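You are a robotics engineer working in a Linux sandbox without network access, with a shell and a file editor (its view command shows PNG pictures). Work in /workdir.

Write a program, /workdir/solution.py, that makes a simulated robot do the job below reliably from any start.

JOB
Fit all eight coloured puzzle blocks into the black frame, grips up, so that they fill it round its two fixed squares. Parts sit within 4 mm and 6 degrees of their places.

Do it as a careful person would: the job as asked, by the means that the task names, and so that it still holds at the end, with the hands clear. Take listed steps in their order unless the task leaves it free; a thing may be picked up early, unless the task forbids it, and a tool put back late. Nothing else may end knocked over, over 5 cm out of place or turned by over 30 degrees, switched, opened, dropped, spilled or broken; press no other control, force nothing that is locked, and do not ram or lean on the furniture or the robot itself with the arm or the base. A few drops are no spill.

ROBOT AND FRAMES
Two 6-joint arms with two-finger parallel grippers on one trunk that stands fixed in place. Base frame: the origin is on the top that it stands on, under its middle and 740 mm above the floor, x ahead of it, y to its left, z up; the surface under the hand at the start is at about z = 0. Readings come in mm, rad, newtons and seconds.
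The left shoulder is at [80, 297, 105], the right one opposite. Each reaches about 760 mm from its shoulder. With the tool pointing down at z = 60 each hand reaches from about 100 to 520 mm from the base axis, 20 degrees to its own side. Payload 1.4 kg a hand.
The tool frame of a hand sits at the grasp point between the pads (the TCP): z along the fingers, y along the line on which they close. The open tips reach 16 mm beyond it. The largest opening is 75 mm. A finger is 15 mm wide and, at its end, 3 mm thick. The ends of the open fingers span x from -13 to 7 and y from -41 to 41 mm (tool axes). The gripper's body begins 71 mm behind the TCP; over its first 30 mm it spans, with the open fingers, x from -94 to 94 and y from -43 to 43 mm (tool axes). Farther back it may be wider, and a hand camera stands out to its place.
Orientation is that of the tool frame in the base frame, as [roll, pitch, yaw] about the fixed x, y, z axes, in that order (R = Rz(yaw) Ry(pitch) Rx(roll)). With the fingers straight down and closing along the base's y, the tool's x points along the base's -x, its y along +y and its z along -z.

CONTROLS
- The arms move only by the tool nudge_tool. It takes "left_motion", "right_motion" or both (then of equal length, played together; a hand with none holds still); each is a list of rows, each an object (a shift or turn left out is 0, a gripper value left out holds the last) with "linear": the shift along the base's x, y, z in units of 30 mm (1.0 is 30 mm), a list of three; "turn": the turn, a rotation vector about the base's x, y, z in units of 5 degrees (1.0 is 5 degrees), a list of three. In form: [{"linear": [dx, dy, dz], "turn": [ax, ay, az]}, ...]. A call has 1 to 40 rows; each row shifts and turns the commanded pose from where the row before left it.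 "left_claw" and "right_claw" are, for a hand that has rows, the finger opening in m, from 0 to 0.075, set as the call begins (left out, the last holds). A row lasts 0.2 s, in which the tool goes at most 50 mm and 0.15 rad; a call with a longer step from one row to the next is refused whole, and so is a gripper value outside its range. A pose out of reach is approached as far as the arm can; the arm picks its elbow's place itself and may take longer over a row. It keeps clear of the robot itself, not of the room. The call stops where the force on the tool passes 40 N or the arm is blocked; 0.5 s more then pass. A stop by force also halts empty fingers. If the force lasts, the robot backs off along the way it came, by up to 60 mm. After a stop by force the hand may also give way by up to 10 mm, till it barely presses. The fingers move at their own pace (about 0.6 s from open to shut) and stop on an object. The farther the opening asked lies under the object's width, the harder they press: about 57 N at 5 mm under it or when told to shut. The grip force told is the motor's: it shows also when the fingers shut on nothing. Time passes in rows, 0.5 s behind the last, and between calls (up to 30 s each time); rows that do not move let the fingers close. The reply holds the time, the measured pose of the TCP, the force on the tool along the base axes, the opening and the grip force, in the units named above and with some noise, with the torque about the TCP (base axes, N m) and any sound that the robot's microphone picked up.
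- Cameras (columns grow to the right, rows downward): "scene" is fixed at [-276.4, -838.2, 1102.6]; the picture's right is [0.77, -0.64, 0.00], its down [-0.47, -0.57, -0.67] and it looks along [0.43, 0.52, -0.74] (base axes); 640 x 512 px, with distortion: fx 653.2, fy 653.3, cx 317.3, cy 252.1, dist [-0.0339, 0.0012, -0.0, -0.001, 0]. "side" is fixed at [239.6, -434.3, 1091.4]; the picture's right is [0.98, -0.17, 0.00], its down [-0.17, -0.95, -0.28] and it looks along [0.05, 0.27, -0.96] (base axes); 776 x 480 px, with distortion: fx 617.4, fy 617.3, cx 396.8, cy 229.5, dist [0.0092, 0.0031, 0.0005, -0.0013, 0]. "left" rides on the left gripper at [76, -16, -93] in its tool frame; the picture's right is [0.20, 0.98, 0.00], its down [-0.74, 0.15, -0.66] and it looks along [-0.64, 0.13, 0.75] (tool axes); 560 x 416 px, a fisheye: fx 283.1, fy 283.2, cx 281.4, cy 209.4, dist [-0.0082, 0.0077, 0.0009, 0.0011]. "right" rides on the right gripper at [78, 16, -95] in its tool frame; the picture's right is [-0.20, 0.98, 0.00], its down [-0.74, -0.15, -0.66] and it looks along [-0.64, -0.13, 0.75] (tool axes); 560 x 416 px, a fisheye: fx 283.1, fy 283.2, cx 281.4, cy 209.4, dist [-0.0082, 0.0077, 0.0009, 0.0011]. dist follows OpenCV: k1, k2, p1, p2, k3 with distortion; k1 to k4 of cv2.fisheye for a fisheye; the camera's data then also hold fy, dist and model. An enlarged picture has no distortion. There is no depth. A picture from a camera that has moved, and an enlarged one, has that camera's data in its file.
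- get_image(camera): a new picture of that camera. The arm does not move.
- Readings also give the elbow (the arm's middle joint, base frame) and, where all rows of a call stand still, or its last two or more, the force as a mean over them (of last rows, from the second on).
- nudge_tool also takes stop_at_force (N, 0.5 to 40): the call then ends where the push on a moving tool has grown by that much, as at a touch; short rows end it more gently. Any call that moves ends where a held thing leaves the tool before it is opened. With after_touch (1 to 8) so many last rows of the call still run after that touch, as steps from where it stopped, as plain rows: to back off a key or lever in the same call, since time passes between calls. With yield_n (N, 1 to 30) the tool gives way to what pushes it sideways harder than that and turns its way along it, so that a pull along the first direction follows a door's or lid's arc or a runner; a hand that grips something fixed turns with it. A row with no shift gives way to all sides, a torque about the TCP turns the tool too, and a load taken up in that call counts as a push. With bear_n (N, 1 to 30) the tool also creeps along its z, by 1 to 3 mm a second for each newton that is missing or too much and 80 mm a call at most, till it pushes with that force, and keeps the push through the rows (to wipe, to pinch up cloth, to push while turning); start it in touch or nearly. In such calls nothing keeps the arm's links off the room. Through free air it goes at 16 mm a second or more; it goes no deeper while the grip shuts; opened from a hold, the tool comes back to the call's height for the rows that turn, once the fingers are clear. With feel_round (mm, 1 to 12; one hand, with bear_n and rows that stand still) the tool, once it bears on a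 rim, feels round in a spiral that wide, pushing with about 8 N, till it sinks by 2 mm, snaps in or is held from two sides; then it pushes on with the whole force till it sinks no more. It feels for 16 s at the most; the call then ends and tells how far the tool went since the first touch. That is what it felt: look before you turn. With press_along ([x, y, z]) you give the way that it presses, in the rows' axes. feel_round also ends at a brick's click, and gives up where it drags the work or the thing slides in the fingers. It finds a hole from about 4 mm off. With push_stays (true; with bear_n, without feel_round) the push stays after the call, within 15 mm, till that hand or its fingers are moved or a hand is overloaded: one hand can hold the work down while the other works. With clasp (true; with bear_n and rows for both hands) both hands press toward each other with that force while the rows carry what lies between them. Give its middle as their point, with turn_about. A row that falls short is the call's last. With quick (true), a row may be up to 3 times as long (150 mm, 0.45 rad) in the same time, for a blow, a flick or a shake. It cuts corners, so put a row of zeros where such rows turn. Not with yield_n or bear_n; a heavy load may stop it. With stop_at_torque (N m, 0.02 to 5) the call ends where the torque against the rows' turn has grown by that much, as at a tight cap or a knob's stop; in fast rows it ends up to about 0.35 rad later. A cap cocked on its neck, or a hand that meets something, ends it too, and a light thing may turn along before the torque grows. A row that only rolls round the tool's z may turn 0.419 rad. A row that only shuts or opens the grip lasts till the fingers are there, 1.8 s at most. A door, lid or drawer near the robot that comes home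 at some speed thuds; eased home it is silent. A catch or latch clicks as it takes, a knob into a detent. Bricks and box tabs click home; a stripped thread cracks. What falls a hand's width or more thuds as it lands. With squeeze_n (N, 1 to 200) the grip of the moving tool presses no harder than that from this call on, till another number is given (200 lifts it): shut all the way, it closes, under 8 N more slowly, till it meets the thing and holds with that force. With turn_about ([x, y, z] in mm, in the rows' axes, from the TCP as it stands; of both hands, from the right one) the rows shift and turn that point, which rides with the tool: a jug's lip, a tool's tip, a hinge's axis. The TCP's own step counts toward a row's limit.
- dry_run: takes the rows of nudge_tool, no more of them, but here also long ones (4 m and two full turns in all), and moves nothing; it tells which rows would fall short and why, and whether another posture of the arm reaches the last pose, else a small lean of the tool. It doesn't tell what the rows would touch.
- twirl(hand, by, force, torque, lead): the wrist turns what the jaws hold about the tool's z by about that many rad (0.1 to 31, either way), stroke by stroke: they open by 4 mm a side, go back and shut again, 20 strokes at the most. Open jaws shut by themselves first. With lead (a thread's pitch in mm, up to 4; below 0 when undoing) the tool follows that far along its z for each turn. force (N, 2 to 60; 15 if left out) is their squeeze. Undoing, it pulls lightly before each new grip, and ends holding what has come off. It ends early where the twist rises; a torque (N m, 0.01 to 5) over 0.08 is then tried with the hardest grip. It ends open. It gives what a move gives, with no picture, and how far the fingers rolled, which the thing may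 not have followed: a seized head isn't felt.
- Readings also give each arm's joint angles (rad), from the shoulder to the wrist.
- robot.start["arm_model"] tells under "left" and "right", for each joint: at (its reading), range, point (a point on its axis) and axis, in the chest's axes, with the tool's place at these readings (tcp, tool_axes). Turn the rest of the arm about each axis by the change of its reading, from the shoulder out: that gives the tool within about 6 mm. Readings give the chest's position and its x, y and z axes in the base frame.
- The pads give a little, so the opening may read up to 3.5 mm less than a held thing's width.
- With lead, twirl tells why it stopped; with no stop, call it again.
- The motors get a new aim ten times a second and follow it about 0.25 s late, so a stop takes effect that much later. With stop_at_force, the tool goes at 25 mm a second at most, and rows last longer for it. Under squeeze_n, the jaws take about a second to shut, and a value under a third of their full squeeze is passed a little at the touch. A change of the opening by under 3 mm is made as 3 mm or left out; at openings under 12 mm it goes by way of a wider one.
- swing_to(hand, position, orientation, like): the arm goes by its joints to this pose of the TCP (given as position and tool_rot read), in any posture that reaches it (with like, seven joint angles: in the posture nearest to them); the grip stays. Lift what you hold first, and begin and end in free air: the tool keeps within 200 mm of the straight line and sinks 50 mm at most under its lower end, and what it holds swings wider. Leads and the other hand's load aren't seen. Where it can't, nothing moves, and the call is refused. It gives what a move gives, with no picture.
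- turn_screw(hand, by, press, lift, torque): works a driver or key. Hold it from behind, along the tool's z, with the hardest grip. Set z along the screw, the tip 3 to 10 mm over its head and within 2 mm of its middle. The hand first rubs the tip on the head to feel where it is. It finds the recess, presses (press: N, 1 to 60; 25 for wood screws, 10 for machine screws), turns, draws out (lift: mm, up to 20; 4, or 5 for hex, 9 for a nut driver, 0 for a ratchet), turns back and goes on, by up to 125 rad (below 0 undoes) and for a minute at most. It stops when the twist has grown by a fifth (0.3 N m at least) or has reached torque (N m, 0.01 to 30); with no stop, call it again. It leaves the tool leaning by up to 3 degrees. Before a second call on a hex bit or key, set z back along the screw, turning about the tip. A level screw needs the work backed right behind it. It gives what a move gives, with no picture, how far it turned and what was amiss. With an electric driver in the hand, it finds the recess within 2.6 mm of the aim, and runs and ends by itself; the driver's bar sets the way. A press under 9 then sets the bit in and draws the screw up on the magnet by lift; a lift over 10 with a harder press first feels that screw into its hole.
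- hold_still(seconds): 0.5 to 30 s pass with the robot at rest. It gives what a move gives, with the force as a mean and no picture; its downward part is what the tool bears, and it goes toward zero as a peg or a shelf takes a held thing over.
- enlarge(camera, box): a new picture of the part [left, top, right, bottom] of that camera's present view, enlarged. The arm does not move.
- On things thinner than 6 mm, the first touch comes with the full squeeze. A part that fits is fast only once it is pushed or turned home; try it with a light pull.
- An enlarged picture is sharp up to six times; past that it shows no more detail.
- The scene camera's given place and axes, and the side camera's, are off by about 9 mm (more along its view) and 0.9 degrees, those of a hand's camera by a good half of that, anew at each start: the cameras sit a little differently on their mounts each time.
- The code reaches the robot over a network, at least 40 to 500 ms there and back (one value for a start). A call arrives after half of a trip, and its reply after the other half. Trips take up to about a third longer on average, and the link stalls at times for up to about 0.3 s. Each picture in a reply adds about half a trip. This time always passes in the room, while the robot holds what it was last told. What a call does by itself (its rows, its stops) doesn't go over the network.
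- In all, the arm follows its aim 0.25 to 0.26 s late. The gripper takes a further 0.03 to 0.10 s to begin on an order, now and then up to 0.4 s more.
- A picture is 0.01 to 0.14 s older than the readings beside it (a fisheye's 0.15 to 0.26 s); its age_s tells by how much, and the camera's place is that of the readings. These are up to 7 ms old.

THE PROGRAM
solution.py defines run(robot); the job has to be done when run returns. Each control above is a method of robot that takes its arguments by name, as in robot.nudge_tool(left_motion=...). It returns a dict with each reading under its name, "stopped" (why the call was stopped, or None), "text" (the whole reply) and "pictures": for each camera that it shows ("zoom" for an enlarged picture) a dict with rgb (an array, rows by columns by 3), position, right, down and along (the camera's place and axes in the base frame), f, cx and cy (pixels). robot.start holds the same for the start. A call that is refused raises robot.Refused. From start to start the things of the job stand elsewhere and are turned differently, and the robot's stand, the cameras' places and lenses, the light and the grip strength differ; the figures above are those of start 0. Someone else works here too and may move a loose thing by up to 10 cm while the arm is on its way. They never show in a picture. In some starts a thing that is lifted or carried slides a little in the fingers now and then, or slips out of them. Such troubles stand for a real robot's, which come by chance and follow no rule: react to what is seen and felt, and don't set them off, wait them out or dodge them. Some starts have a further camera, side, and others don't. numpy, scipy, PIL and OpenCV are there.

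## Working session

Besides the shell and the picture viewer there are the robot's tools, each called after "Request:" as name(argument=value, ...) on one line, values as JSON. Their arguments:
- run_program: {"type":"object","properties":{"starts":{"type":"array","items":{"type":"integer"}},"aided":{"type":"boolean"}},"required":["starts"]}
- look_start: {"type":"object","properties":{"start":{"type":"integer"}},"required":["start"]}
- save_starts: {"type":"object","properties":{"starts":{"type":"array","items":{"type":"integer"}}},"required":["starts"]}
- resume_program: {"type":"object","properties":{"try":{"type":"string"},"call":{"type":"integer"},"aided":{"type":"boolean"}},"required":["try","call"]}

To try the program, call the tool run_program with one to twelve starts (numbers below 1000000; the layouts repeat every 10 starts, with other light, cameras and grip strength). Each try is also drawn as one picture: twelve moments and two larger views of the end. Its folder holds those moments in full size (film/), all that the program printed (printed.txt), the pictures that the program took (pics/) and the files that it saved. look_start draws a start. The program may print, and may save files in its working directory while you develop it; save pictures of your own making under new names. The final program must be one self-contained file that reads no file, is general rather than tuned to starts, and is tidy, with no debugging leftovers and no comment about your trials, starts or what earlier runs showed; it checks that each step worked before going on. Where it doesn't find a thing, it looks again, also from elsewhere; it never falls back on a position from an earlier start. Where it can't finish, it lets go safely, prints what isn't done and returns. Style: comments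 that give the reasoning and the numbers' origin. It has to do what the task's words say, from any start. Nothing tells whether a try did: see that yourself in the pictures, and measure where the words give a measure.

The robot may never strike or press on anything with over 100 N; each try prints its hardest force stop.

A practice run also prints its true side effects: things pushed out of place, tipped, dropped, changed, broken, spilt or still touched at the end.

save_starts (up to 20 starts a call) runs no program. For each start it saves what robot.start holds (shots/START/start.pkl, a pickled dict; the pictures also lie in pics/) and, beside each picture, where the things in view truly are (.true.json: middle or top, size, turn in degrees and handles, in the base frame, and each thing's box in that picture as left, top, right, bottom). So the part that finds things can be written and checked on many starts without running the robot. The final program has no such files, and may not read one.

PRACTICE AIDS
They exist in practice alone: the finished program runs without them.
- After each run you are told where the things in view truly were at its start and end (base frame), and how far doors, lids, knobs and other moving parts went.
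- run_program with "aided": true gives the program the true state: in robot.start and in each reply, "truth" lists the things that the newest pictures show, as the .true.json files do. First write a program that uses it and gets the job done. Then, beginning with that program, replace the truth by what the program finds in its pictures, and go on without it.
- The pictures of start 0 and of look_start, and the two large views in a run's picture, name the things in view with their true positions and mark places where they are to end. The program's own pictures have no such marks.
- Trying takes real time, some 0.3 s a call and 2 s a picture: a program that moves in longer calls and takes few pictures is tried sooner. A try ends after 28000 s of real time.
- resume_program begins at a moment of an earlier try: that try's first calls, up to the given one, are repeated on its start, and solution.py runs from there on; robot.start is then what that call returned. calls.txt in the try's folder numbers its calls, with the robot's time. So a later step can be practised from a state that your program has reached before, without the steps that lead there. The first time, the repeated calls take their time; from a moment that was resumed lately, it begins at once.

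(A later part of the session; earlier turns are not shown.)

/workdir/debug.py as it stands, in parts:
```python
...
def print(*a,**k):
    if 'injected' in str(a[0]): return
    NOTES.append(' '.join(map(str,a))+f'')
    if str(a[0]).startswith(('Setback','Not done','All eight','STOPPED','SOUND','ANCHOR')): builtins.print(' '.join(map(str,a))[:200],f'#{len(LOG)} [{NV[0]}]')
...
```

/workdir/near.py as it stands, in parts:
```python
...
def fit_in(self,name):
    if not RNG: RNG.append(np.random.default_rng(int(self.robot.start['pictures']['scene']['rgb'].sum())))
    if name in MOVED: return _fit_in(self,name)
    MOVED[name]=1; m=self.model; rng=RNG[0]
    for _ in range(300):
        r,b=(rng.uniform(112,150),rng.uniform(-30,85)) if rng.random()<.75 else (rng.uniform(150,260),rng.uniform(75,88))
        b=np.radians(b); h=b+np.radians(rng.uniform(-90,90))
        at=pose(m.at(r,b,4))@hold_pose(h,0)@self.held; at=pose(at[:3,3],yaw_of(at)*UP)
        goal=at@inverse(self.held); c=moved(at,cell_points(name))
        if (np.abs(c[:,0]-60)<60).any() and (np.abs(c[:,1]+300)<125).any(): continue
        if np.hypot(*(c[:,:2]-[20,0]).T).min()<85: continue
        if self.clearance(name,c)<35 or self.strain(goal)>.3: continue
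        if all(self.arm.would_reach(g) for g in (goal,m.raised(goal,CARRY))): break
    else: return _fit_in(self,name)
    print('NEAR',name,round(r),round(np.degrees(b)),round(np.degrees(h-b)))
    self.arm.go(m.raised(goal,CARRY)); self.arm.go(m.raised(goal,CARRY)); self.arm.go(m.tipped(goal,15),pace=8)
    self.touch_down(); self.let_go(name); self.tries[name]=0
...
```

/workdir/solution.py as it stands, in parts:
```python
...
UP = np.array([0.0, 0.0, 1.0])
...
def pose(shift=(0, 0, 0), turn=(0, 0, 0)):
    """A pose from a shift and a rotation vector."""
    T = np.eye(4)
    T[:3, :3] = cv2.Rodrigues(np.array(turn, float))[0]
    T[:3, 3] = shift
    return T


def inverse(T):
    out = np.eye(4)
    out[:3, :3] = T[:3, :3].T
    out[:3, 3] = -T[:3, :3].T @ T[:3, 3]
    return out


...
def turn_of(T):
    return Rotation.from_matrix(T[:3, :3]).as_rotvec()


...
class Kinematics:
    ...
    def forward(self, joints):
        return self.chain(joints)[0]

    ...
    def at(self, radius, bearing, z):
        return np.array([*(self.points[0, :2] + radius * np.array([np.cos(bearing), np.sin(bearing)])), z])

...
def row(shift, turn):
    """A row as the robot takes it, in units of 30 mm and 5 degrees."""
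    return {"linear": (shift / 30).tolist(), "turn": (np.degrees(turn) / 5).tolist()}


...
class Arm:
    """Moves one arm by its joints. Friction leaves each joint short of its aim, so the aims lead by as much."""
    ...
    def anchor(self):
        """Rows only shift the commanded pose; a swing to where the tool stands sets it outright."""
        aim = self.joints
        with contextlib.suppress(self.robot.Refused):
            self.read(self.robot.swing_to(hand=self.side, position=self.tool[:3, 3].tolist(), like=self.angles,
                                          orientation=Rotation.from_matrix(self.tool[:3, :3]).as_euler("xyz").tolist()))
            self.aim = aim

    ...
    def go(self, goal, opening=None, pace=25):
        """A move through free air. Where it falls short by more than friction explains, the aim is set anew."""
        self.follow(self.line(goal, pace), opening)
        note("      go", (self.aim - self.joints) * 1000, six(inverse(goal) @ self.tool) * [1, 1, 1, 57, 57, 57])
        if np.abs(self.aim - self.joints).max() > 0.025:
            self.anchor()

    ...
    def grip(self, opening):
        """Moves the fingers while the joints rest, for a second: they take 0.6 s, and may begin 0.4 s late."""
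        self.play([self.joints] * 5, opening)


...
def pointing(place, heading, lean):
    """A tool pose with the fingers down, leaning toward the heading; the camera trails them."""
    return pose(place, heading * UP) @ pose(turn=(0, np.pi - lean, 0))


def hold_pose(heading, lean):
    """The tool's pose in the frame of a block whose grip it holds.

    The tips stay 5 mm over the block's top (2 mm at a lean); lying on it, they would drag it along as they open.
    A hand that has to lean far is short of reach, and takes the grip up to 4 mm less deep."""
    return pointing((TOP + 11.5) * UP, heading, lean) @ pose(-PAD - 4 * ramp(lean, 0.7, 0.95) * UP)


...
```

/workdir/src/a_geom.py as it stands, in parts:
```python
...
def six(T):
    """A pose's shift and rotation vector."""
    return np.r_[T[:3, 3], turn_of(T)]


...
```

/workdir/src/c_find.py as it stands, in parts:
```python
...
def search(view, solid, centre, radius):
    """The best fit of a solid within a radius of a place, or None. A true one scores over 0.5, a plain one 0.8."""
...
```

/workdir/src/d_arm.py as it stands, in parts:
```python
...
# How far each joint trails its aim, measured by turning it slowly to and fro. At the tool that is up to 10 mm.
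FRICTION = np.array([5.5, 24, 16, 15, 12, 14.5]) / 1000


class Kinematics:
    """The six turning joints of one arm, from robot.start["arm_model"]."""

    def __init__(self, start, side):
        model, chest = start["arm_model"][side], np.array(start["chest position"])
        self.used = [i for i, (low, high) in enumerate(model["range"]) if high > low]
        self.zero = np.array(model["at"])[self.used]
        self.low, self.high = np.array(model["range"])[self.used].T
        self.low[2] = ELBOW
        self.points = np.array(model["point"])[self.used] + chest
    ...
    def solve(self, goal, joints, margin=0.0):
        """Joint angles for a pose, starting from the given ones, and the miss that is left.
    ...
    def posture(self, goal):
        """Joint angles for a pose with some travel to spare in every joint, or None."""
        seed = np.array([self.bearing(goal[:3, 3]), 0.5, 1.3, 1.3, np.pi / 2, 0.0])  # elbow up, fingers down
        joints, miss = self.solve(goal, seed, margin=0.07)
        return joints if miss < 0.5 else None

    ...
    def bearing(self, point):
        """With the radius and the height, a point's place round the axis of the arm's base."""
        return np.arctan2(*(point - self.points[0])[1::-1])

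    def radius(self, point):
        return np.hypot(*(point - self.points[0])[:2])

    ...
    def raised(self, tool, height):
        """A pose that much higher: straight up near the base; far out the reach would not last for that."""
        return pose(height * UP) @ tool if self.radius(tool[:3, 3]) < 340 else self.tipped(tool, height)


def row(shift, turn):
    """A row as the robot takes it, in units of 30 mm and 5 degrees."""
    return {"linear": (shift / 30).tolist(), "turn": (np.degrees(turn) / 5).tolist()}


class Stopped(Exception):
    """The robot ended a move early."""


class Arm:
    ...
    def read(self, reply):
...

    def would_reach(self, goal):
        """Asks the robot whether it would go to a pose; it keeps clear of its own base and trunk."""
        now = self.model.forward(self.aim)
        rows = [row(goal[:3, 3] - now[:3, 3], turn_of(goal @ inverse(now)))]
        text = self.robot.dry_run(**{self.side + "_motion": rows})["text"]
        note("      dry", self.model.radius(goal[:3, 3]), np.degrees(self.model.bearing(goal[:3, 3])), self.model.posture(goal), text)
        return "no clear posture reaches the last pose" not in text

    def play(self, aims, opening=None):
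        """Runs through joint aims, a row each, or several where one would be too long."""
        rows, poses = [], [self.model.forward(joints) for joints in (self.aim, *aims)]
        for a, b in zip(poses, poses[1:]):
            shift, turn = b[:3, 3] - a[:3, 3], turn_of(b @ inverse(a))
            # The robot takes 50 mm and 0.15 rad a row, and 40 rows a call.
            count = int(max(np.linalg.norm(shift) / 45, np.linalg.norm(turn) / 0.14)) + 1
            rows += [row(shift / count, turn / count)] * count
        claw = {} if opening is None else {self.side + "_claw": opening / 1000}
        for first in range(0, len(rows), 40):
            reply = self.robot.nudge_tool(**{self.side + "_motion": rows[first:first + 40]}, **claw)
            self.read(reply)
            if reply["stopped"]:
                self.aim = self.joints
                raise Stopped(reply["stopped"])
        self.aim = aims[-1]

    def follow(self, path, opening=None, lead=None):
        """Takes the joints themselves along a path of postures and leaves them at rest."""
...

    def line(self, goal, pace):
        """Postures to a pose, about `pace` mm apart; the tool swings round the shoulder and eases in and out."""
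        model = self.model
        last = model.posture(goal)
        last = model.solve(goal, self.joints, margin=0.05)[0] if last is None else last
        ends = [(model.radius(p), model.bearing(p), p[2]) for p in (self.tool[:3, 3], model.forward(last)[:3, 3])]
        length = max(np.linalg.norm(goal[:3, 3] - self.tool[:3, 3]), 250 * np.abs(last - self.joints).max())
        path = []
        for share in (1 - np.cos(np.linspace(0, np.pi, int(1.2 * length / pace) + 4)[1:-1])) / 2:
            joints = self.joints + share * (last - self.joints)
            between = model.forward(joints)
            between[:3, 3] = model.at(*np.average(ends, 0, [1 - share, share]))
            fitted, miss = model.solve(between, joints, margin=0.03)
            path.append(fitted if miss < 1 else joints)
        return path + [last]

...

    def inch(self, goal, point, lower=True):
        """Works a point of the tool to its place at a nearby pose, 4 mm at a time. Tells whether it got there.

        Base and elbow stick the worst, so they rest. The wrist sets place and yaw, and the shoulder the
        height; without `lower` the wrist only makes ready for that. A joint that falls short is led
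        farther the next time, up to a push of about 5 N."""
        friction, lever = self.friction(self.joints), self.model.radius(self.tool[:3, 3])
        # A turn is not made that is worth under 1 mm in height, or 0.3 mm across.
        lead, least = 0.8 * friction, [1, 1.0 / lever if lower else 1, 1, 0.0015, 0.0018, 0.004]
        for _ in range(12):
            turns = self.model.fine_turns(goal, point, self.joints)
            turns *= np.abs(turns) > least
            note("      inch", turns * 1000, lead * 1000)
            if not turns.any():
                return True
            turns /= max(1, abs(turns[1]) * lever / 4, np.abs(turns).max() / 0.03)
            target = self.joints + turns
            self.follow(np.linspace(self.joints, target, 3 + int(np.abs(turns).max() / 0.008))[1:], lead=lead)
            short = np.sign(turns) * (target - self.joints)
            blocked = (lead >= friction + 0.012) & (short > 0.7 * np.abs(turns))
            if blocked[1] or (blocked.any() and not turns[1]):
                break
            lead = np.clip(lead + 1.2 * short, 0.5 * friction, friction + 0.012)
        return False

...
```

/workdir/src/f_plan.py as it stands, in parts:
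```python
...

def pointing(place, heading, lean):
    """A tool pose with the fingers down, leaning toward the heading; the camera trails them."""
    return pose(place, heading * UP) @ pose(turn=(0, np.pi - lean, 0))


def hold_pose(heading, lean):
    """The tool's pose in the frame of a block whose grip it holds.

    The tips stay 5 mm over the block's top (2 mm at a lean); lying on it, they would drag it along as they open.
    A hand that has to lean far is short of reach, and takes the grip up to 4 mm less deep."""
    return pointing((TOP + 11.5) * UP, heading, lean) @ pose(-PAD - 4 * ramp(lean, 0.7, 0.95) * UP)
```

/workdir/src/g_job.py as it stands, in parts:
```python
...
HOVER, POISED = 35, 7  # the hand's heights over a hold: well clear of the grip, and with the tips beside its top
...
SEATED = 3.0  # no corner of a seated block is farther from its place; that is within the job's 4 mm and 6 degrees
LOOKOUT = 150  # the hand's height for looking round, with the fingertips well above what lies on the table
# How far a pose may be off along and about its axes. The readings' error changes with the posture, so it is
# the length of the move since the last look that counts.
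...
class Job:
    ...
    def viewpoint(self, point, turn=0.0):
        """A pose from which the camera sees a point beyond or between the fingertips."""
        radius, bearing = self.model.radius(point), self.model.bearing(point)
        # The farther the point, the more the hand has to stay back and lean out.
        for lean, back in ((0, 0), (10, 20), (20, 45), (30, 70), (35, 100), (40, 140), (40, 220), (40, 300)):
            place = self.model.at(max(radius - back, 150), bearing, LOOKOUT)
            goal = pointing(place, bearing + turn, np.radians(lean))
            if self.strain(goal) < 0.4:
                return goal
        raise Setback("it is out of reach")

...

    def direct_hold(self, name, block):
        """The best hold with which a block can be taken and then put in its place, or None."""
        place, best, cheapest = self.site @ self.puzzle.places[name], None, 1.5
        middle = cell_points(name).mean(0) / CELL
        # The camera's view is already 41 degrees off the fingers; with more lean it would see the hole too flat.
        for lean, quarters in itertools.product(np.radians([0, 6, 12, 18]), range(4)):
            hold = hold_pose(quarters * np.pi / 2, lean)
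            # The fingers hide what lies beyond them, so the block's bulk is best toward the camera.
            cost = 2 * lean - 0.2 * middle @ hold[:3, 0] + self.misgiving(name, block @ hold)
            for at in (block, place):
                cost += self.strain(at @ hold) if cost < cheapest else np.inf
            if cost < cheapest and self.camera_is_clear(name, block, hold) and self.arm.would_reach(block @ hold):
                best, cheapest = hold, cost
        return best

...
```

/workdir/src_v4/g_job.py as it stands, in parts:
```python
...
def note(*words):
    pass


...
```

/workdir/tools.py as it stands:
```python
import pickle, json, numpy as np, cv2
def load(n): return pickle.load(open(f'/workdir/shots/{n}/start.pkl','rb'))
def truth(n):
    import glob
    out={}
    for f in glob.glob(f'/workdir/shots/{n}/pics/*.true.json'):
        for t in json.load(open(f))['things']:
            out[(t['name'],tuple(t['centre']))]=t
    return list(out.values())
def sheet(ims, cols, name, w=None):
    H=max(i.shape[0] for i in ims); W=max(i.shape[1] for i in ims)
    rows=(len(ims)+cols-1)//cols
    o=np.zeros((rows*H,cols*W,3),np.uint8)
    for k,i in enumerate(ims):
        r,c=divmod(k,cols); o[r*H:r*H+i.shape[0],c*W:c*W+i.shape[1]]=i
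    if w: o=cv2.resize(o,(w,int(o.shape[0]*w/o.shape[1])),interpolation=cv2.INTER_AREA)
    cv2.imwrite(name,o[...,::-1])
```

```bash
cd /workdir && python3 - <<'E'
import re,glob,collections
C=collections.Counter()
for f in glob.glob('runs/028_start*/notes.txt'):
    for l in open(f):
        if l.startswith('      dry'):
            r,b=map(float,l.split()[1:3]); t=l[l.index(']')+1:] if 'None' not in l[:40] else l
            why=re.search(r'row 1: ([^;]*);',t); rej='no clear posture' in t
            C[(int(r//50*50),int(b//30*30),why.group(1) if why else 'ok',rej)]+=1
for k in sorted(C): print(k,C[k])
E
```

```text
(100, -60, 'ok', False) 7
(100, -60, "the arm would meet the robot's body", True) 625
(100, -30, 'joint 6 at its end (1 is at the shoulder)', False) 6
(100, -30, 'ok', False) 23
(100, -30, "the arm would meet the robot's body", False) 1
(100, -30, "the arm would meet the robot's body", True) 232
(100, 0, 'ok', False) 18
(100, 0, "the arm would meet the robot's body", True) 60
(100, 30, 'ok', False) 9
(100, 60, 'ok', False) 3
(100, 60, "the arm would meet the robot's body", True) 87
(150, -60, 'ok', False) 2
(150, 0, 'ok', False) 2
(150, 30, 'ok', False) 3
(150, 60, 'joint 6 at its end (1 is at the shoulder)', False) 2
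(150, 60, 'ok', False) 28
(150, 60, "the arm would meet the robot's body", True) 26
(150, 90, 'ok', False) 4
(150, 90, "the arm would meet the robot's body", False) 6
(150, 90, "the arm would meet the robot's body", True) 7
(200, -30, 'ok', False) 1
(200, 0, 'ok', False) 2
(200, 30, 'ok', False) 9
(200, 60, 'ok', False) 19
(200, 60, "the arm would meet the robot's body", False) 1
(200, 60, "the arm would meet the robot's body", True) 10
(250, 60, 'ok', False) 2
(300, -60, 'ok', False) 2
(300, -30, 'ok', False) 1
(300, 30, 'ok', False) 6
(300, 60, 'ok', False) 1
(350, -30, 'ok', False) 1
(350, 30, 'ok', False) 3
(350, 60, 'ok', False) 2
(400, -30, 'ok', False) 15
(400, 0, 'ok', False) 1
(400, 30, 'ok', False) 7
(450, -30, 'ok', False) 5
(450, 0, 'ok', False) 2
(500, -30, 'ok', False) 6
(500, 0, 'ok', False) 6
(500, 60, 'ok', False) 2
(550, -30, 'ok', False) 3
(550, 30, 'ok', False) 4
(600, -30, 'ok', False) 4
(650, -30, 'ok', False) 12
```

```bash
cd /workdir && cat > probe.py <<'E'

def run(robot):
    arm=Arm(robot,'right'); m=arm.model; out=[]
    def rows(poses):
        P=[m.forward(arm.aim),*poses]
        return [row(b[:3,3]-a[:3,3],turn_of(b@inverse(a))) for a,b in zip(P,P[1:])]
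    b=np.radians(40)
    arm.go(pointing(m.at(220,b,130),b,0)); arm.anchor()
    for z in (30,70,110,150):
        for head in (-80,-40,0,40,80):
            for r in (150,175,200,230,260,300,350,400):
                P=[pointing(m.at(r,np.radians(bb),z),np.radians(bb+head),0) for bb in range(40,145,5)]
                try: rep=robot.dry_run(right_motion=rows(P))
                except robot.Refused as e: rep={'text':'REFUSED '+str(e)}
                out.append((z,head,r,{k:v for k,v in rep.items() if k!='pictures'}))
    T=pose(m.at(139,np.radians(83),8))@hold_pose(np.radians(83+74),0)
    for kw in ({},{'right_claw':0.032},{'right_claw':0.0}):
        try: print(kw,robot.dry_run(right_motion=rows([pose(60*UP)@T,pose(30*UP)@T,T]),**kw))
        except robot.Refused as e: print(kw,e)
    arm.grip(32)
    print(robot.dry_run(right_motion=rows([pose(60*UP)@T,pose(30*UP)@T,T])))
    pickle.dump(out,open('probe.pkl','wb'))
E
(cat src/[a-y]_*.py; echo "import pickle"; echo "def note(*a): pass"; cat probe.py) > solution.py; python3 -c "import solution"
```

```text
(no output)
```

Request:
run_program(starts=[5], aided=true)

```text
start 5: the program ran to its end; ended at 36 s after 167 calls; force stops 0; side effects: none; picture: runs/029_start5/film.png
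truly, at the start (base frame, mm): puzzle block middle [193.0, -18.0, 22.0], turned 66.0 degrees; puzzle block middle [484.0, -158.0, 22.0], turned -9.0 degrees; puzzle block middle [537.0, -400.0, 22.0], turned -137.0 degrees; puzzle block middle [72.0, -140.0, 21.0], turned -94.0 degrees; puzzle block middle [563.0, -236.0, 22.0], turned -65.0 degrees; puzzle block middle [557.0, -488.0, 22.0], turned -1.0 degrees; puzzle block middle [208.0, -247.0, 22.0], turned -69.0 degrees; puzzle block middle [626.0, -320.0, 22.0], turned 109.0 degrees; orange t-shirt middle [307.0, 210.0, 35.0], its own corners (two of the hem, then the upper outer ends) [[247.0, 164.0, 2.0], [295.0, 227.0, 2.0], [392.0, 148.0, 1.0], [209.0, 229.0, 1.0]], the middle of its top edge [412.0, 229.0, 2.0], 17% lying open; puzzle frame middle [378.0, -237.0, 16.0], turned -45.0 degrees; puzzle board middle [378.0, -237.0, 7.0], turned -45.0 degrees
truly, at the end (base frame, mm): puzzle block middle [193.0, -18.0, 22.0], turned 66.0 degrees; puzzle block middle [484.0, -158.0, 22.0], turned -9.0 degrees; puzzle block middle [537.0, -400.0, 22.0], turned -137.0 degrees; puzzle block middle [72.0, -140.0, 21.0], turned -94.0 degrees; puzzle block middle [563.0, -236.0, 22.0], turned -65.0 degrees; puzzle block middle [557.0, -488.0, 22.0], turned -1.0 degrees; puzzle block middle [208.0, -247.0, 22.0], turned -69.0 degrees; puzzle block middle [626.0, -320.0, 22.0], turned 109.0 degrees; orange t-shirt middle [307.0, 210.0, 35.0], its own corners (two of the hem, then the upper outer ends) [[247.0, 164.0, 2.0], [295.0, 227.0, 2.0], [392.0, 148.0, 1.0], [209.0, 229.0, 1.0]], the middle of its top edge [412.0, 229.0, 2.0], 17% lying open; puzzle frame middle [378.0, -237.0, 16.0], turned -45.0 degrees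; puzzle board middle [378.0, -237.0, 7.0], turned -45.0 degrees
0], 'yaw': 109.0, 'tilt': 0, 'foot_top_z': [8.0, 36.0]}, {'name': 'orange t-shirt', 'centre': [307.0, 210.0, 35.0], 'corners': [[223.0, 265.0, 9.0], [202.0, 167.0, 19.0], [399.0, 138.0, 9.0], [426.0, 233.0, 10.0]], 'top_z': 122.0, 'own_corners': [[247.0, 164.0, 2.0], [295.0, 227.0, 2.0], [392.0, 148.0, 1.0], [209.0, 229.0, 1.0]], 'lies_open': 0.17, 'neck': [412.0, 229.0, 2.0]}, {'name': 'puzzle frame', 'centre': [378.0, -237.0, 16.0], 'size': [161.0, 141.0, 16.0], 'yaw': -45.0, 'tilt': 0, 'foot_top_z': [8.0, 24.0]}, {'name': 'puzzle board', 'centre': [378.0, -237.0, 7.0], 'size': [670.0, 280.0, 13.0], 'yaw': -45.0, 'tilt': 0, 'foot_top_z': [0.0, 13.0]}], 'pictures': {}}
{'stopped': None, 'text': 'every row is in reach', 'every row is in reach': '', 'truth': [{'name': 'puzzle block', 'centre': [193.0, -18.0, 22.0], 'size': [39.0, 79.0, 28.0], 'yaw': 66.0, 'tilt': 0, 'foot_top_z': [8.0, 36.0]}, {'name': 'puzzle block', 'centre': [484.0, -158.0, 22.0], 'size': [59.0, 59.0, 28.0], 'yaw': -9.0, 'tilt': 0, 'foot_top_z': [8.0, 36.0]}, {'name': 'puzzle block', 'centre': [537.0, -400.0, 22.0], 'size': [59.0, 39.0, 28.0], 'yaw': -137.0, 'tilt': 0, 'foot_top_z': [8.0, 36.0]}, {'name': 'puzzle block', 'centre': [72.0, -140.0, 21.0], 'size': [39.0, 59.0, 28.0], 'yaw': -94.0, 'tilt': 12, 'foot_top_z': [0.0, 42.0]}, {'name': 'puzzle block', 'centre': [563.0, -236.0, 22.0], 'size': [59.0, 59.0, 28.0], 'yaw': -65.0, 'tilt': 0, 'foot_top_z': [8.0, 36.0]}, {'name': 'puzzle block', 'centre': [557.0, -488.0, 22.0], 'size': [79.0, 39.0, 28.0], 'yaw': -1.0, 'tilt': 0, 'foot_top_z': [8.0, 36.0]}, {'name': 'puzzle block', 'centre': [208.0, -247.0, 22.0], 'size': [59.0, 59.0, 28.0], 'yaw': -69.0, 'tilt': 0, 'foot_top_z': [8.0, 36.0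]}, {'name': 'puzzle block', 'centre': [626.0, -320.0, 22.0], 'size': [79.0, 39.0, 28.0], 'yaw': 109.0, 'tilt': 0, 'foot_top_z': [8.0, 36.0]}, {'name': 'orange t-shirt', 'centre': [307.0, 210.0, 35.0], 'corners': [[223.0, 265.0, 9.0], [202.0, 167.0, 19.0], [399.0, 138.0, 9.0], [426.0, 233.0, 10.0]], 'top_z': 122.0, 'own_corners': [[247.0, 164.0, 2.0], [295.0, 227.0, 2.0], [392.0, 148.0, 1.0], [209.0, 229.0, 1.0]], 'lies_open': 0.17, 'neck': [412.0, 229.0, 2.0]}, {'name': 'puzzle frame', 'centre': [378.0, -237.0, 16.0], 'size': [161.0, 141.0, 16.0], 'yaw': -45.0, 'tilt': 0, 'foot_top_z': [8.0, 24.0]}, {'name': 'puzzle board', 'centre': [378.0, -237.0, 7.0], 'size': [670.0, 280.0, 13.0], 'yaw': -45.0, 'tilt': 0, 'foot_top_z': [0.0, 13.0]}], 'pictures': {}}
```

```bash
cd /workdir && grep -o "^{[^}]*} {'stopped': None, 'text': [^=]\{0,330\}" runs/029_start5/printed.txt | cut -c1-420; python3 - <<'E'
import pickle,re
O=pickle.load(open('/workdir/runs/029_start5/probe.pkl','rb'))
print([o[3]['text'] for o in O if 'short' in o[3]['text']][5])
print('bearing            '+' '.join(f'{b:3d}' for b in range(40,145,5)))
for z,h,r,rep in O:
    t=rep['text']
    if r in(400,) or h in (-40,40): continue
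    s=['  .']*21
    m=re.search(r'fall short: rows? ([^(]*)\(',t)
    if m:
        for part in m.group(1).split(','):
            n=[int(x) for x in re.findall(r'\d+',part)]
            for k in range(n[0],n[-1]+1): s[k-1]='  X'
    why=re.search(r'row \d+: ([^;]*);',t)
    print(f'z{z:4d} h{h:4d} r{r:4d}  '+' '.join(s), (why.group(1)[-14:] if why else ''))
E
```

```text
{} {'stopped': None, 'text': "right hand would fall short: row 2, 3 (row 2: the arm would meet the robot's body; short by 5.0 mm and 0.0 rad; no clear posture reaches the last pose from here)", 'right hand would fall short': "row 2, 3 (row 2: the arm would meet the robot's body; short by 5.0 mm and 0.0 rad; no clear posture reaches the last pose from here)"
{'right_claw': 0.032} {'stopped': None, 'text': "right hand would fall short: row 2, 3 (row 2: the arm would meet the robot's body; short by 5.0 mm and 0.0 rad; no clear posture reaches the last pose from here)", 'right hand would fall short': "row 2, 3 (row 2: the arm would meet the robot's body; short by 5.0 mm and 0.0 rad; no clear posture reaches the last pose from here)"
{'right_claw': 0.0} {'stopped': None, 'text': "right hand would fall short: row 2, 3 (row 2: the arm would meet the robot's body; short by 5.0 mm and 0.0 rad; no clear posture reaches the last pose from here)", 'right hand would fall short': "row 2, 3 (row 2: the arm would meet the robot's body; short by 5.0 mm and 0.0 rad; no clear posture reaches the last pose from here)"
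right hand would fall short: row 12, 13, 14, 15, 16, 17, 18, 19, 20, 21 (row 12: the arm would meet the robot's body; short by 23.0 mm and 0.07 rad; another posture of the arm reaches the last pose)
bearing             40  45  50  55  60  65  70  75  80  85  90  95 100 105 110 115 120 125 130 135 140
z  30 h -80 r 150    .   .   .   .   .   .   X   X   X   X   X   X   X   X   X   X   X   X   X   X   X e robot's body
z  30 h -80 r 175    .   .   .   .   .   .   .   .   .   .   .   .   .   .   .   .   .   .   .   .   . 
z  30 h -80 r 200    .   .   .   .   .   .   .   .   .   .   .   .   .   X   X   X   X   X   X   X   X e robot's body
z  30 h -80 r 230    .   .   .   .   .   .   .   .   .   .   .   X   X   X   X   X   X   X   X   X   X e robot's body
z  30 h -80 r 260    .   .   .   .   .   .   .   .   .   X   X   X   X   X   X   X   X   X   X   X   X e robot's body
z  30 h -80 r 300    .   .   .   .   .   .   .   .   .   X   X   X   X   X   X   X   X   X   X   X   X e robot's body
z  30 h -80 r 350    .   .   .   .   .   .   .   .   .   .   .   X   X   X   X   X   X   X   X   X   X e robot's body
z  30 h   0 r 150    X   X   X   X   X   X   X   X   X   X   X   X   X   X   X   X   X   X   X   X   X e robot's body
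z  30 h   0 r 175    .   .   .   .   .   .   .   .   .   .   X   X   X   X   X   X   X   X   X   X   X e robot's body
z  30 h   0 r 200    .   .   .   .   .   .   .   .   .   X   X   X   X   X   X   X   X   X   X   X   X e robot's body
z  30 h   0 r 230    .   .   .   .   .   .   .   .   .   X   X   X   X   X   X   X   X   X   X   X   X e robot's body
z  30 h   0 r 260    .   .   .   .   .   .   .   .   .   X   X   X   X   X   X   X   X   X   X   X   X e robot's body
z  30 h   0 r 300    .   .   .   .   .   .   .   .   .   X   X   X   X   X   X   X   X   X   X   X   X e robot's body
z  30 h   0 r 350    .   .   .   .   .   .   .   .   .   .   X   X   X   X   X   X   X   X   X   X   X e robot's body
z  30 h  80 r 150    .   .   .   .   X   X   X   X   X   X   X   X   X   X   X   X   X   X   X   X   X e robot's body
z  30 h  80 r 175    .   .   .   .   .   .   .   .   .   .   .   .   .   .   .   .   .   .   .   .   . 
z  30 h  80 r 200    .   .   .   .   .   .   .   .   X   X   X   X   X   X   X   X   X   X   X   X   X e robot's body
z  30 h  80 r 230    .   .   .   .   .   .   .   .   X   X   X   X   X   X   X   X   X   X   X   X   X e robot's body
z  30 h  80 r 260    .   .   .   .   .   .   .   .   X   X   X   X   X   X   X   X   X   X   X   X   X e robot's body
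z  30 h  80 r 300    .   .   .   .   .   .   .   .   X   X   X   X   X   X   X   X   X   X   X   X   X e robot's body
z  30 h  80 r 350    .   .   .   .   .   .   .   .   X   X   X   X   X   X   X   X   X   X   X   X   X e robot's body
z  70 h -80 r 150    .   .   .   .   .   .   .   .   X   X   X   X   X   X   X   X   X   X   X   X   X e robot's body
z  70 h -80 r 175    .   .   .   .   .   .   .   .   .   .   .   .   .   .   .   .   .   .   .   .   . 
z  70 h -80 r 200    .   .   .   .   .   .   .   .   .   .   .   .   .   .   .   X   X   X   X   X   X e robot's body
z  70 h -80 r 230    .   .   .   .   .   .   .   .   .   .   .   .   X   X   X   X   X   X   X   X   X e robot's body
z  70 h -80 r 260    .   .   .   .   .   .   .   .   .   .   .   X   X   X   X   X   X   X   X   X   X e robot's body
z  70 h -80 r 300    .   .   .   .   .   .   .   .   .   X   X   X   X   X   X   X   X   X   X   X   X e robot's body
z  70 h -80 r 350    .   .   .   .   .   .   .   .   .   .   .   .   X   X   X   X   X   X   X   X   X e robot's body
z  70 h   0 r 150    .   .   .   .   .   .   .   .   .   .   .   .   .   .   .   .   .   .   .   .   . 
z  70 h   0 r 175    .   .   .   .   .   .   .   .   .   .   .   .   .   X   X   X   X   X   X   X   X e robot's body
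z  70 h   0 r 200    .   .   .   .   .   .   .   .   .   .   X   X   X   X   X   X   X   X   X   X   X e robot's body
z  70 h   0 r 230    .   .   .   .   .   .   .   .   .   .   X   X   X   X   X   X   X   X   X   X   X e robot's body
z  70 h   0 r 260    .   .   .   .   .   .   .   .   .   .   X   X   X   X   X   X   X   X   X   X   X e robot's body
z  70 h   0 r 300    .   .   .   .   .   .   .   .   .   .   X   X   X   X   X   X   X   X   X   X   X e robot's body
z  70 h   0 r 350    .   .   .   .   .   .   .   .   .   .   .   .   .   X   X   X   X   X   X   X   X e robot's body
z  70 h  80 r 150    .   .   .   .   .   .   .   X   X   X   X   X   X   X   X   X   X   X   X   X   X e robot's body
z  70 h  80 r 175    .   .   .   .   .   .   .   .   .   .   .   .   .   .   .   .   .   .   .   .   . 
z  70 h  80 r 200    .   .   .   .   .   .   .   .   .   .   .   X   X   X   X   X   X   X   X   X   X e robot's body
z  70 h  80 r 230    .   .   .   .   .   .   .   .   .   X   X   X   X   X   X   X   X   X   X   X   X e robot's body
z  70 h  80 r 260    .   .   .   .   .   .   .   .   .   X   X   X   X   X   X   X   X   X   X   X   X e robot's body
z  70 h  80 r 300    .   .   .   .   .   .   .   .   .   X   X   X   X   X   X   X   X   X   X   X   X e robot's body
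z  70 h  80 r 350    .   .   .   .   .   .   .   .   .   X   X   X   X   X   X   X   X   X   X   X   X e robot's body
z 110 h -80 r 150    .   .   .   .   .   .   .   .   .   .   .   .   .   .   .   .   .   .   .   .   . 
z 110 h -80 r 175    .   .   .   .   .   .   .   .   .   .   .   .   .   .   .   .   .   .   .   .   . 
z 110 h -80 r 200    .   .   .   .   .   .   .   .   .   .   .   .   .   .   .   .   X   X   X   X   X e robot's body
z 110 h -80 r 230    .   .   .   .   .   .   .   .   .   .   .   .   .   X   X   X   X   X   X   X   X e robot's body
z 110 h -80 r 260    .   .   .   .   .   .   .   .   .   .   .   .   X   X   X   X   X   X   X   X   X e robot's body
z 110 h -80 r 300    .   .   .   .   .   .   .   .   .   .   X   X   X   X   X   X   X   X   X   X   X e robot's body
z 110 h -80 r 350    .   .   .   .   .   .   .   .   .   .   .   .   X   X   X   X   X   X   X   X   X e robot's body
z 110 h   0 r 150    .   .   .   .   .   .   .   .   .   .   .   .   .   .   .   .   .   .   .   .   . 
z 110 h   0 r 175    .   .   .   .   .   .   .   .   .   .   .   .   .   X   X   X   X   X   X   X   X e robot's body
z 110 h   0 r 200    .   .   .   .   .   .   .   .   .   .   .   X   X   X   X   X   X   X   X   X   . e robot's body
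z 110 h   0 r 230    .   .   .   .   .   .   .   .   .   .   .   X   X   X   X   X   X   X   X   X   X e robot's body
z 110 h   0 r 260    .   .   .   .   .   .   .   .   .   .   .   X   X   X   X   X   X   X   X   X   X e robot's body
z 110 h   0 r 300    .   .   .   .   .   .   .   .   .   .   X   X   X   X   X   X   X   X   X   X   X e robot's body
z 110 h   0 r 350    .   .   .   .   .   .   .   .   .   .   .   .   .   X   X   X   X   X   X   X   X e robot's body
z 110 h  80 r 150    .   .   .   .   .   .   .   .   .   .   .   .   .   .   .   .   .   .   .   .   . 
z 110 h  80 r 175    .   .   .   .   .   .   .   .   .   .   .   .   .   .   .   .   .   .   .   .   . 
z 110 h  80 r 200    .   .   .   .   .   .   .   .   .   .   .   X   X   X   X   X   X   .   .   .   . e robot's body
z 110 h  80 r 230    .   .   .   .   .   .   .   .   .   .   X   X   X   X   X   X   X   X   X   X   X e robot's body
z 110 h  80 r 260    .   .   .   .   .   .   .   .   .   .   X   X   X   X   X   X   X   X   X   X   X e robot's body
z 110 h  80 r 300    .   .   .   .   .   .   .   .   .   X   X   X   X   X   X   X   X   X   X   X   X e robot's body
z 110 h  80 r 350    .   .   .   .   .   .   .   .   .   X   X   X   X   X   X   X   X   X   X   X   X e robot's body
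z 150 h -80 r 150    .   .   .   .   .   .   .   .   .   .   .   .   .   .   .   .   .   .   .   .   . 
z 150 h -80 r 175    .   .   .   .   .   .   .   .   .   .   .   .   .   .   .   .   .   .   .   .   . 
z 150 h -80 r 200    .   .   .   .   .   .   .   .   .   .   .   .   .   .   .   .   .   .   .   .   . 
z 150 h -80 r 230    .   .   .   .   .   .   .   .   .   .   .   .   .   .   .   X   X   X   X   X   X e robot's body
z 150 h -80 r 260    .   .   .   .   .   .   .   .   .   .   .   .   X   X   X   X   X   X   X   X   X e robot's body
z 150 h -80 r 300    .   .   .   .   .   .   .   .   .   .   X   X   X   X   X   X   X   X   X   X   X e robot's body
z 150 h -80 r 350    .   .   .   .   .   .   .   .   .   .   .   .   .   X   X   X   X   X   X   X   X e robot's body
z 150 h   0 r 150    .   .   .   .   .   .   .   .   .   .   .   .   .   .   .   .   .   .   .   .   . 
z 150 h   0 r 175    .   .   .   .   .   .   .   .   .   .   .   .   .   .   X   X   X   X   X   X   . e robot's body
z 150 h   0 r 200    .   .   .   .   .   .   .   .   .   .   .   X   X   X   X   X   X   .   .   X   X e robot's body
z 150 h   0 r 230    .   .   .   .   .   .   .   .   .   .   .   X   X   X   X   X   X   X   X   X   X e robot's body
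z 150 h   0 r 260    .   .   .   .   .   .   .   .   .   .   .   X   X   X   X   X   X   X   X   X   X e robot's body
z 150 h   0 r 300    .   .   .   .   .   .   .   .   .   .   .   X   X   X   X   X   X   X   X   X   X e robot's body
z 150 h   0 r 350    .   .   .   .   .   .   .   .   .   .   .   .   .   .   X   X   X   X   X   X   X e robot's body
z 150 h  80 r 150    .   .   .   .   .   .   .   .   .   .   .   .   .   .   .   .   .   .   .   .   . 
z 150 h  80 r 175    .   .   .   .   .   .   .   .   .   .   .   .   .   .   .   .   .   .   .   .   . 
z 150 h  80 r 200    .   .   .   .   .   .   .   .   .   .   .   .   .   .   .   .   .   .   .   .   . 
z 150 h  80 r 230    .   .   .   .   .   .   .   .   .   .   X   X   X   X   X   X   X   X   X   X   X e robot's body
z 150 h  80 r 260    .   .   .   .   .   .   .   .   .   .   X   X   X   X   X   X   X   X   X   X   X e robot's body
z 150 h  80 r 300    .   .   .   .   .   .   .   .   .   .   X   X   X   X   X   X   X   X   X   X   X e robot's body
z 150 h  80 r 350    .   .   .   .   .   .   .   .   .   .   X   X   X   X   X   X   X   X   X   X   X e robot's body
```

```bash
cd /workdir && python3 - <<'E'
import re,glob,os,numpy as np
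from tools import truth
tot=0
for d in sorted(glob.glob('runs/0[12]*_start*')):
    f=d+'/notes.txt' if os.path.exists(d+'/notes.txt') else d+'/printed.txt'
    t=open(f).read(); n=int(d.split('start')[1])
    B=re.findall(r'BLOCK (\w+) \[([^\]]*)\]',t)
    if not B: 
        if 'no longer' in t: print(d,'(final)',re.findall(r'.*no longer.*',t))
        continue
    tot+=1
    L=t.splitlines()
    for i,l in enumerate(L):
        if 'no longer' in l:
            name=l.split()[3] if l.startswith('Setback with') else '?'
            bef=[x for x in L[:i] if x.startswith('BLOCK')]; 
            if not bef: continue
            name=bef[-1].split()[1]
            aft=[x for x in L[i:] if x.startswith('BLOCK '+name)]
            g=lambda x: np.array(re.search(r'\[([^\]]*)\]',x).group(1).split(),float)
            if aft:
                a,b=g(bef[-1]),g(aft[0]); q=b[:2]-[60,-300]
                print(d,name,'nth',len(bef),a[:2],'->',b[:2],'d',round(np.linalg.norm(b[:2]-a[:2])),'dir',round(np.degrees(np.arctan2(*(b-a)[1::-1]))),'r',round(np.hypot(*q)),'bear',round(np.degrees(np.arctan2(q[1],q[0]))))
print(tot)
E
```

```text
runs/014_start0 yellow nth 9 [ 589.4  -322.18] -> [ 548.24 -281.44] d 58 dir 135 r 489 bear 2
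runs/014_start7 yellow nth 7 [ 574.93 -245.51] -> [ 515.79 -288.1 ] d 73 dir -144 r 456 bear 1
runs/016_start18 red nth 6 [156.58  61.27] -> [84.84 53.69] d 72 dir -174 r 355 bear 86
runs/016_start5 red nth 3 [183.4  -33.08] -> [151.78 -99.41] d 73 dir -115 r 221 bear 65
runs/016_start5 white nth 9 [ 563. -477.] -> [ 563.08 -476.66] d 0 dir 77 r 533 bear -19
runs/016_start5 white nth 10 [ 563.08 -476.66] -> [ 563.29 -476.32] d 0 dir 58 r 533 bear -19
runs/016_start5 white nth 11 [ 563.29 -476.32] -> [ 562.82 -477.01] d 1 dir -124 r 533 bear -19
runs/016_start5 white nth 14 [ 562.82 -477.01] -> [ 563.35 -476.57] d 1 dir 40 r 533 bear -19
runs/016_start5 white nth 15 [ 563.35 -476.57] -> [ 563.32 -476.64] d 0 dir -113 r 533 bear -19
runs/016_start5 white nth 16 [ 563.32 -476.64] -> [ 563.34 -476.38] d 0 dir 86 r 533 bear -19
runs/016_start5 white nth 17 [ 563.34 -476.38] -> [ 563.13 -476.33] d 0 dir 167 r 533 bear -19
runs/016_start5 white nth 18 [ 563.13 -476.33] -> [ 563.31 -476.45] d 0 dir -34 r 533 bear -19
runs/016_start9 white nth 6 [ 572.66 -379.8 ] -> [ 573.35 -380.27] d 1 dir -34 r 520 bear -9
runs/017_start12 purple nth 1 [ 186.73 -105.96] -> [ 230.56 -133.93] d 52 dir -33 r 238 bear 44
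runs/017_start17 green nth 4 [325.78 -44.12] -> [321.84   5.9 ] d 50 dir 95 r 403 bear 49
runs/017_start2 red nth 4 [196.17  74.33] -> [167.82 141.49] d 73 dir 113 r 454 bear 76
runs/018_start21 red nth 8 [346.2  -19.82] -> [266.74   9.25] d 85 dir 160 r 372 bear 56
runs/018_start23 yellow nth 7 [292.72 -41.11] -> [309.79  32.44] d 76 dir 77 r 416 bear 53
runs/018_start26 red nth 3 [143.15  32.76] -> [130.37 114.32] d 83 dir 99 r 420 bear 80
runs/020_start20 yellow nth 14 [ 589.02 -323.47] -> [ 496.39 -329.66] d 93 dir -176 r 437 bear -4
runs/020_start29 red nth 1 [194.16 -61.68] -> [ 257.74 -135.15] d 97 dir -49 r 257 bear 40
runs/020_start29 green nth 18 [ 422.44 -162.35] -> [ 422.1  -162.11] d 0 dir 145 r 387 bear 21
runs/021_start37 blue nth 6 [ 519.07 -374.87] -> [ 558.98 -410.06] d 53 dir -41 r 511 bear -12
runs/021_start48 white nth 10 [ 547.12 -412.81] -> [ 535.85 -355.34] d 59 dir 101 r 479 bear -7
runs/022_start50 yellow nth 8 [ 588.47 -322.38] -> [ 534.03 -297.82] d 60 dir 156 r 474 bear 0
runs/022_start56 blue nth 5 [ 514.37 -388.1 ] -> [ 547.39 -344.17] d 55 dir 53 r 489 bear -5
runs/022_start57 purple nth 1 [ 204.75 -143.89] -> [ 264.03 -138.72] d 60 dir 5 r 260 bear 38
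runs/022_start59 purple nth 5 [290.43  48.4 ] -> [244.29  -4.77] d 70 dir -131 r 348 bear 58
runs/022_start64 blue nth 7 [ 591.24 -448.04] -> [ 613.41 -398.96] d 54 dir 66 r 562 bear -10
runs/023_start103 (final) ['Setback with the yellow block: it is no longer where it was']
runs/023_start109 (final) ['Setback with the yellow block: it is no longer where it was']
runs/024_start103 green nth 6 [405.02 -37.45] -> [387.23  20.1 ] d 60 dir 107 r 458 bear 44
runs/028_start105 orange nth 1 [  81.42 -158.31] -> [ -20.16 -146.27] d 102 dir 173 r 173 bear 118
runs/028_start41 purple nth 4 [ 164.68 -350.53] -> [ 202.94 -414.89] d 75 dir -59 r 183 bear -39
65
```

```bash
cd /workdir && cp -r src src_v6 && python3 - <<'E'
import re,glob,numpy as np
v=[]
for f in glob.glob('runs/02[0-5]_start*/notes.txt'):
    for l in open(f):
        if l.startswith('      go ['):
            a=np.abs(np.array(re.search(r'\[([^\]]*)\]',l).group(1).split(),float)).max(); v.append((a,f,l.strip()[:130]))
v.sort(reverse=True); print(len(v),np.percentile([x[0] for x in v],[50,90,99,99.9]))
for x in v[:14]: print(x)
E
```

```text
4099 [  7.88     14.094    31.0406  201.04954]
(np.float64(711.39), 'runs/020_start22/notes.txt', 'go [  44.54  -73.58  143.64  -18.17 -470.15 -711.39] [ 40.43 -55.02 -28.68  27.27   9.    41.29] #420')
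(np.float64(276.3), 'runs/022_start55/notes.txt', 'go [ 91.77 -38.15  58.16  10.71  58.39 276.3 ] [ -4.33   2.59  -6.56   1.11   3.01 -10.27] #40')
(np.float64(229.78), 'runs/025_start105/notes.txt', 'go [ 74.98 -39.39  50.97   8.34  52.14 229.78] [-3.    2.13 -5.83  1.03  2.66 -8.74] #39')
(np.float64(222.18), 'runs/020_start22/notes.txt', 'go [  11.34  -13.74    0.28   17.77  -29.03 -222.18] [ 1.97  0.2   3.51  1.58  0.8  13.27] #1497')
(np.float64(201.37), 'runs/020_start22/notes.txt', 'go [   7.23  -17.97    4.01    5.56  -26.14 -201.37] [ 2.36  1.96  3.75  0.95  1.29 11.94] #1391')
(np.float64(198.1), 'runs/025_start105/notes.txt', 'go [ 16.27 -60.56  59.05 -14.13  18.14 198.1 ] [ -2.41   1.99  -7.61   0.75   1.08 -10.47] #64')
(np.float64(174.18), 'runs/022_start55/notes.txt', 'go [ -4.24 -65.63  62.52 -16.05  12.75 174.18] [ -1.56   3.11  -8.07   0.73   1.1  -10.24] #12')
(np.float64(166.18), 'runs/021_start35/notes.txt', 'go [-12.68 -58.58  58.43 -17.64  13.04 166.18] [ -0.02   2.37  -8.07   0.58   1.13 -10.28] #12')
(np.float64(162.67), 'runs/020_start25/notes.txt', 'go [  6.26 -47.63  55.06 -18.55  12.51 162.67] [-2.37  1.55 -8.26  0.41  0.84 -8.98] #12')
(np.float64(158.03), 'runs/020_start38/notes.txt', 'go [ 158.03   71.1  -118.72  -87.76  -86.43    2.82] [ 46.38 -90.73 -19.16   8.87   8.06   7.6 ] #652')
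(np.float64(145.62), 'runs/025_start105/notes.txt', 'go [ -3.93 -58.59  55.99 -14.94  11.77 145.62] [-1.16  3.08 -7.33  0.68  1.   -8.59] #12')
(np.float64(140.89), 'runs/020_start22/notes.txt', 'go [140.89  26.69 -28.79 -57.33  -3.6   86.05] [ 21.39 -73.85 -11.89   3.86   3.56   2.16] #417')
(np.float64(140.44), 'runs/020_start38/notes.txt', 'go [ 140.44   61.45 -110.78  -99.18  -91.2   -21.93] [ 47.71 -81.6  -16.46   8.76   8.68   8.07] #608')
(np.float64(130.61), 'runs/020_start38/notes.txt', 'go [  86.77   51.92 -130.61   -5.54 -110.31  -14.22] [ 61.18 -17.84 -18.79   3.88   7.54   6.95] #654')
```

```bash
cd /workdir && python3 - <<'E'
def sub(p,a,b):
    s=open(p).read(); assert s.count(a)==1,(p,a,s.count(a)); open(p,'w').write(s.replace(a,b))
def between(p,a,b,new):
    s=open(p).read(); i=s.index(a); j=s.index(b,i); open(p,'w').write(s[:i]+new+s[j:])
A,F,G='src/d_arm.py','src/f_plan.py','src/g_job.py'
between(F,'def pointing(','def hold_pose','')
sub(A,'''FRICTION = np.array([5.5, 24, 16, 15, 12, 14.5]) / 1000

''','''FRICTION = np.array([5.5, 24, 16, 15, 12, 14.5]) / 1000
LOOKOUT = 150  # the hand's height for looking round, with the fingertips well above what lies on the table
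# The trunk stands 300 mm from the arm's base, at a bearing of 1.7. By the robot's dry runs, the hand at that height
# is clear of it up to the bearing BESIDE, and passes between base and trunk at the radius DRAWN_IN.
BESIDE, BEHIND, DRAWN_IN = 1.35, 1.65, 150


def pointing(place, heading, lean):
    """A tool pose with the fingers down, leaning toward the heading; the camera trails them."""
    return pose(place, heading * UP) @ pose(turn=(0, np.pi - lean, 0))

''')
between(A,'def row(shift, turn):','class Stopped','''def row(shift, turn):
    """A row as the robot takes it, in units of 30 mm and 5 degrees."""
    return {"linear": (shift / 30).tolist(), "turn": (np.degrees(turn) / 5).tolist()}


''')
between(A,'    def would_reach','        claw = {}','''    def steps(self, aims):
        """The shifts and turns that take the commanded pose from one joint aim to the next."""
        poses = [self.model.forward(joints) for joints in (self.aim, *aims)]
        return [(b[:3, 3] - a[:3, 3], turn_of(b @ inverse(a))) for a, b in zip(poses, poses[1:])]

    def play(self, aims, opening=None):
        """Runs through joint aims, a row each, or several where one would be too long."""
        rows = []
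        for shift, turn in self.steps(aims):
            # The robot takes 50 mm and 0.15 rad a row, and 40 rows a call.
            count = int(max(np.linalg.norm(shift) / 45, np.linalg.norm(turn) / 0.14)) + 1
            rows += [row(shift / count, turn / count)] * count
''')
between(A,'    def line(self','    def inch(','''    def line(self, first, goal, pace):
        """Postures from one to a pose, about `pace` mm apart; the tool swings round the base and eases in and out."""
        model = self.model
        last = model.posture(goal)
        last = model.solve(goal, first, margin=0.05)[0] if last is None else last
        places = [model.forward(joints)[:3, 3] for joints in (first, last)]
        ends = [(model.radius(place), model.bearing(place), place[2]) for place in places]
        length = max(np.linalg.norm(places[1] - places[0]), 250 * np.abs(last - first).max())
        path = []
        for share in (1 - np.cos(np.linspace(0, np.pi, int(1.2 * length / pace) + 4)[1:-1])) / 2:
            joints = first + share * (last - first)
            between = model.forward(joints)
            between[:3, 3] = model.at(*np.average(ends, 0, [1 - share, share]))
            fitted, miss = model.solve(between, joints, margin=0.03)
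            path.append(fitted if miss < 1 else joints)
        return path + [last]

    def way(self, goals, pace):
        """Postures through some poses. To get behind the trunk or back, the hand draws in and rises."""
        ends = np.array([self.model.bearing(tool[:3, 3]) for tool in (self.tool, goals[0])])
        if ends.max() > BEHIND and ends.min() < (BESIDE + BEHIND) / 2:
            goals = [pointing(self.model.at(DRAWN_IN, b, LOOKOUT), b, 0) for b in np.maximum(ends, BESIDE)] + goals
        path = [self.joints]
        for goal in goals:
            path += self.line(path[-1], goal, pace)
        return path[1:]

    def is_clear(self, goals):
        """Whether the way through some poses is clear of the arm's base and the trunk. Near them, the robot is asked."""
        place = goals[-1][:3, 3]
        if self.model.radius(place) > 250 and self.model.bearing(place) < BESIDE - 0.25:
            return True
        path = self.way(goals, pace=80)
        rows = [row(*step) for step in self.steps(path[::-(len(path) // 40 + 1)][::-1])]
        text = self.robot.dry_run(**{self.side + "_motion": rows})["text"]
        note("      dry", self.model.radius(place), np.degrees(self.model.bearing(place)), path[-1], len(rows), text[:150])
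        return "robot's body" not in text

    def go(self, goal, opening=None, pace=25):
        """A move through free air. Where it falls short by more than friction explains, the aim is set anew."""
        self.follow(self.way([goal], pace), opening)
        note("      go", (self.aim - self.joints) * 1000, six(inverse(goal) @ self.tool) * [1, 1, 1, 57, 57, 57])
        short = np.abs(self.aim - self.joints).max()
        if short > 0.025:
            self.anchor()
        if short > 0.3:
            raise Stopped("something is in the arm's way")

''')
sub(G,'''LOOKOUT = 150  # the hand's height for looking round, with the fingertips well above what lies on the table
''','')
sub(G,'''        radius, bearing = self.model.radius(point), self.model.bearing(point)
''','''        radius, bearing = self.model.radius(point), min(self.model.bearing(point), BESIDE)  # the lens is wide
''')
sub(G,'max(radius - back, 150)','max(radius - back, DRAWN_IN)')
sub(G,'''    def direct_hold(self''','''    def can_get_to(self, tool):
        return self.arm.is_clear([self.model.raised(tool, HOVER), tool])

    def direct_hold(self''')
s=open(G).read().replace('self.arm.would_reach(block @ hold)','self.can_get_to(block @ hold)'); open(G,'w').write(s)
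E
sed -i 's/self.arm.would_reach(g) for g in (goal,m.raised(goal,CARRY))/[self.arm.is_clear([m.raised(goal,CARRY),goal])]/' near.py; grep -n "would_reach\|\.line(" -r src *.py | grep -v "^solution\|^final_v1"; grep -n is_clear near.py
```

```text
src/d_arm.py:199:            path += self.line(path[-1], goal, pace)
e5.py:33:    P=[M.forward(j) for j in [arm.aim]+arm.line(T,25)]
fr.py:22:        for y in range(-60,61,20): cv2.line(im,(0,int(H/2-y*2.5)),(W,int(H/2-y*2.5)),(200,200,200) if y else (0,0,0))
inject.py:7:    arm=self.arm; path=arm.line(self.model.raised(self.aim_at(name,0)[0],CARRY-5),25)
t22.py:23:        im=np.full((300,300,3),255,np.uint8); cv2.line(im,(0,150),(300,150),(0,0,0)); cv2.line(im,(150,0),(150,300),(0,0,0))
16:        if all([self.arm.is_clear([m.raised(goal,CARRY),goal])]): break
```

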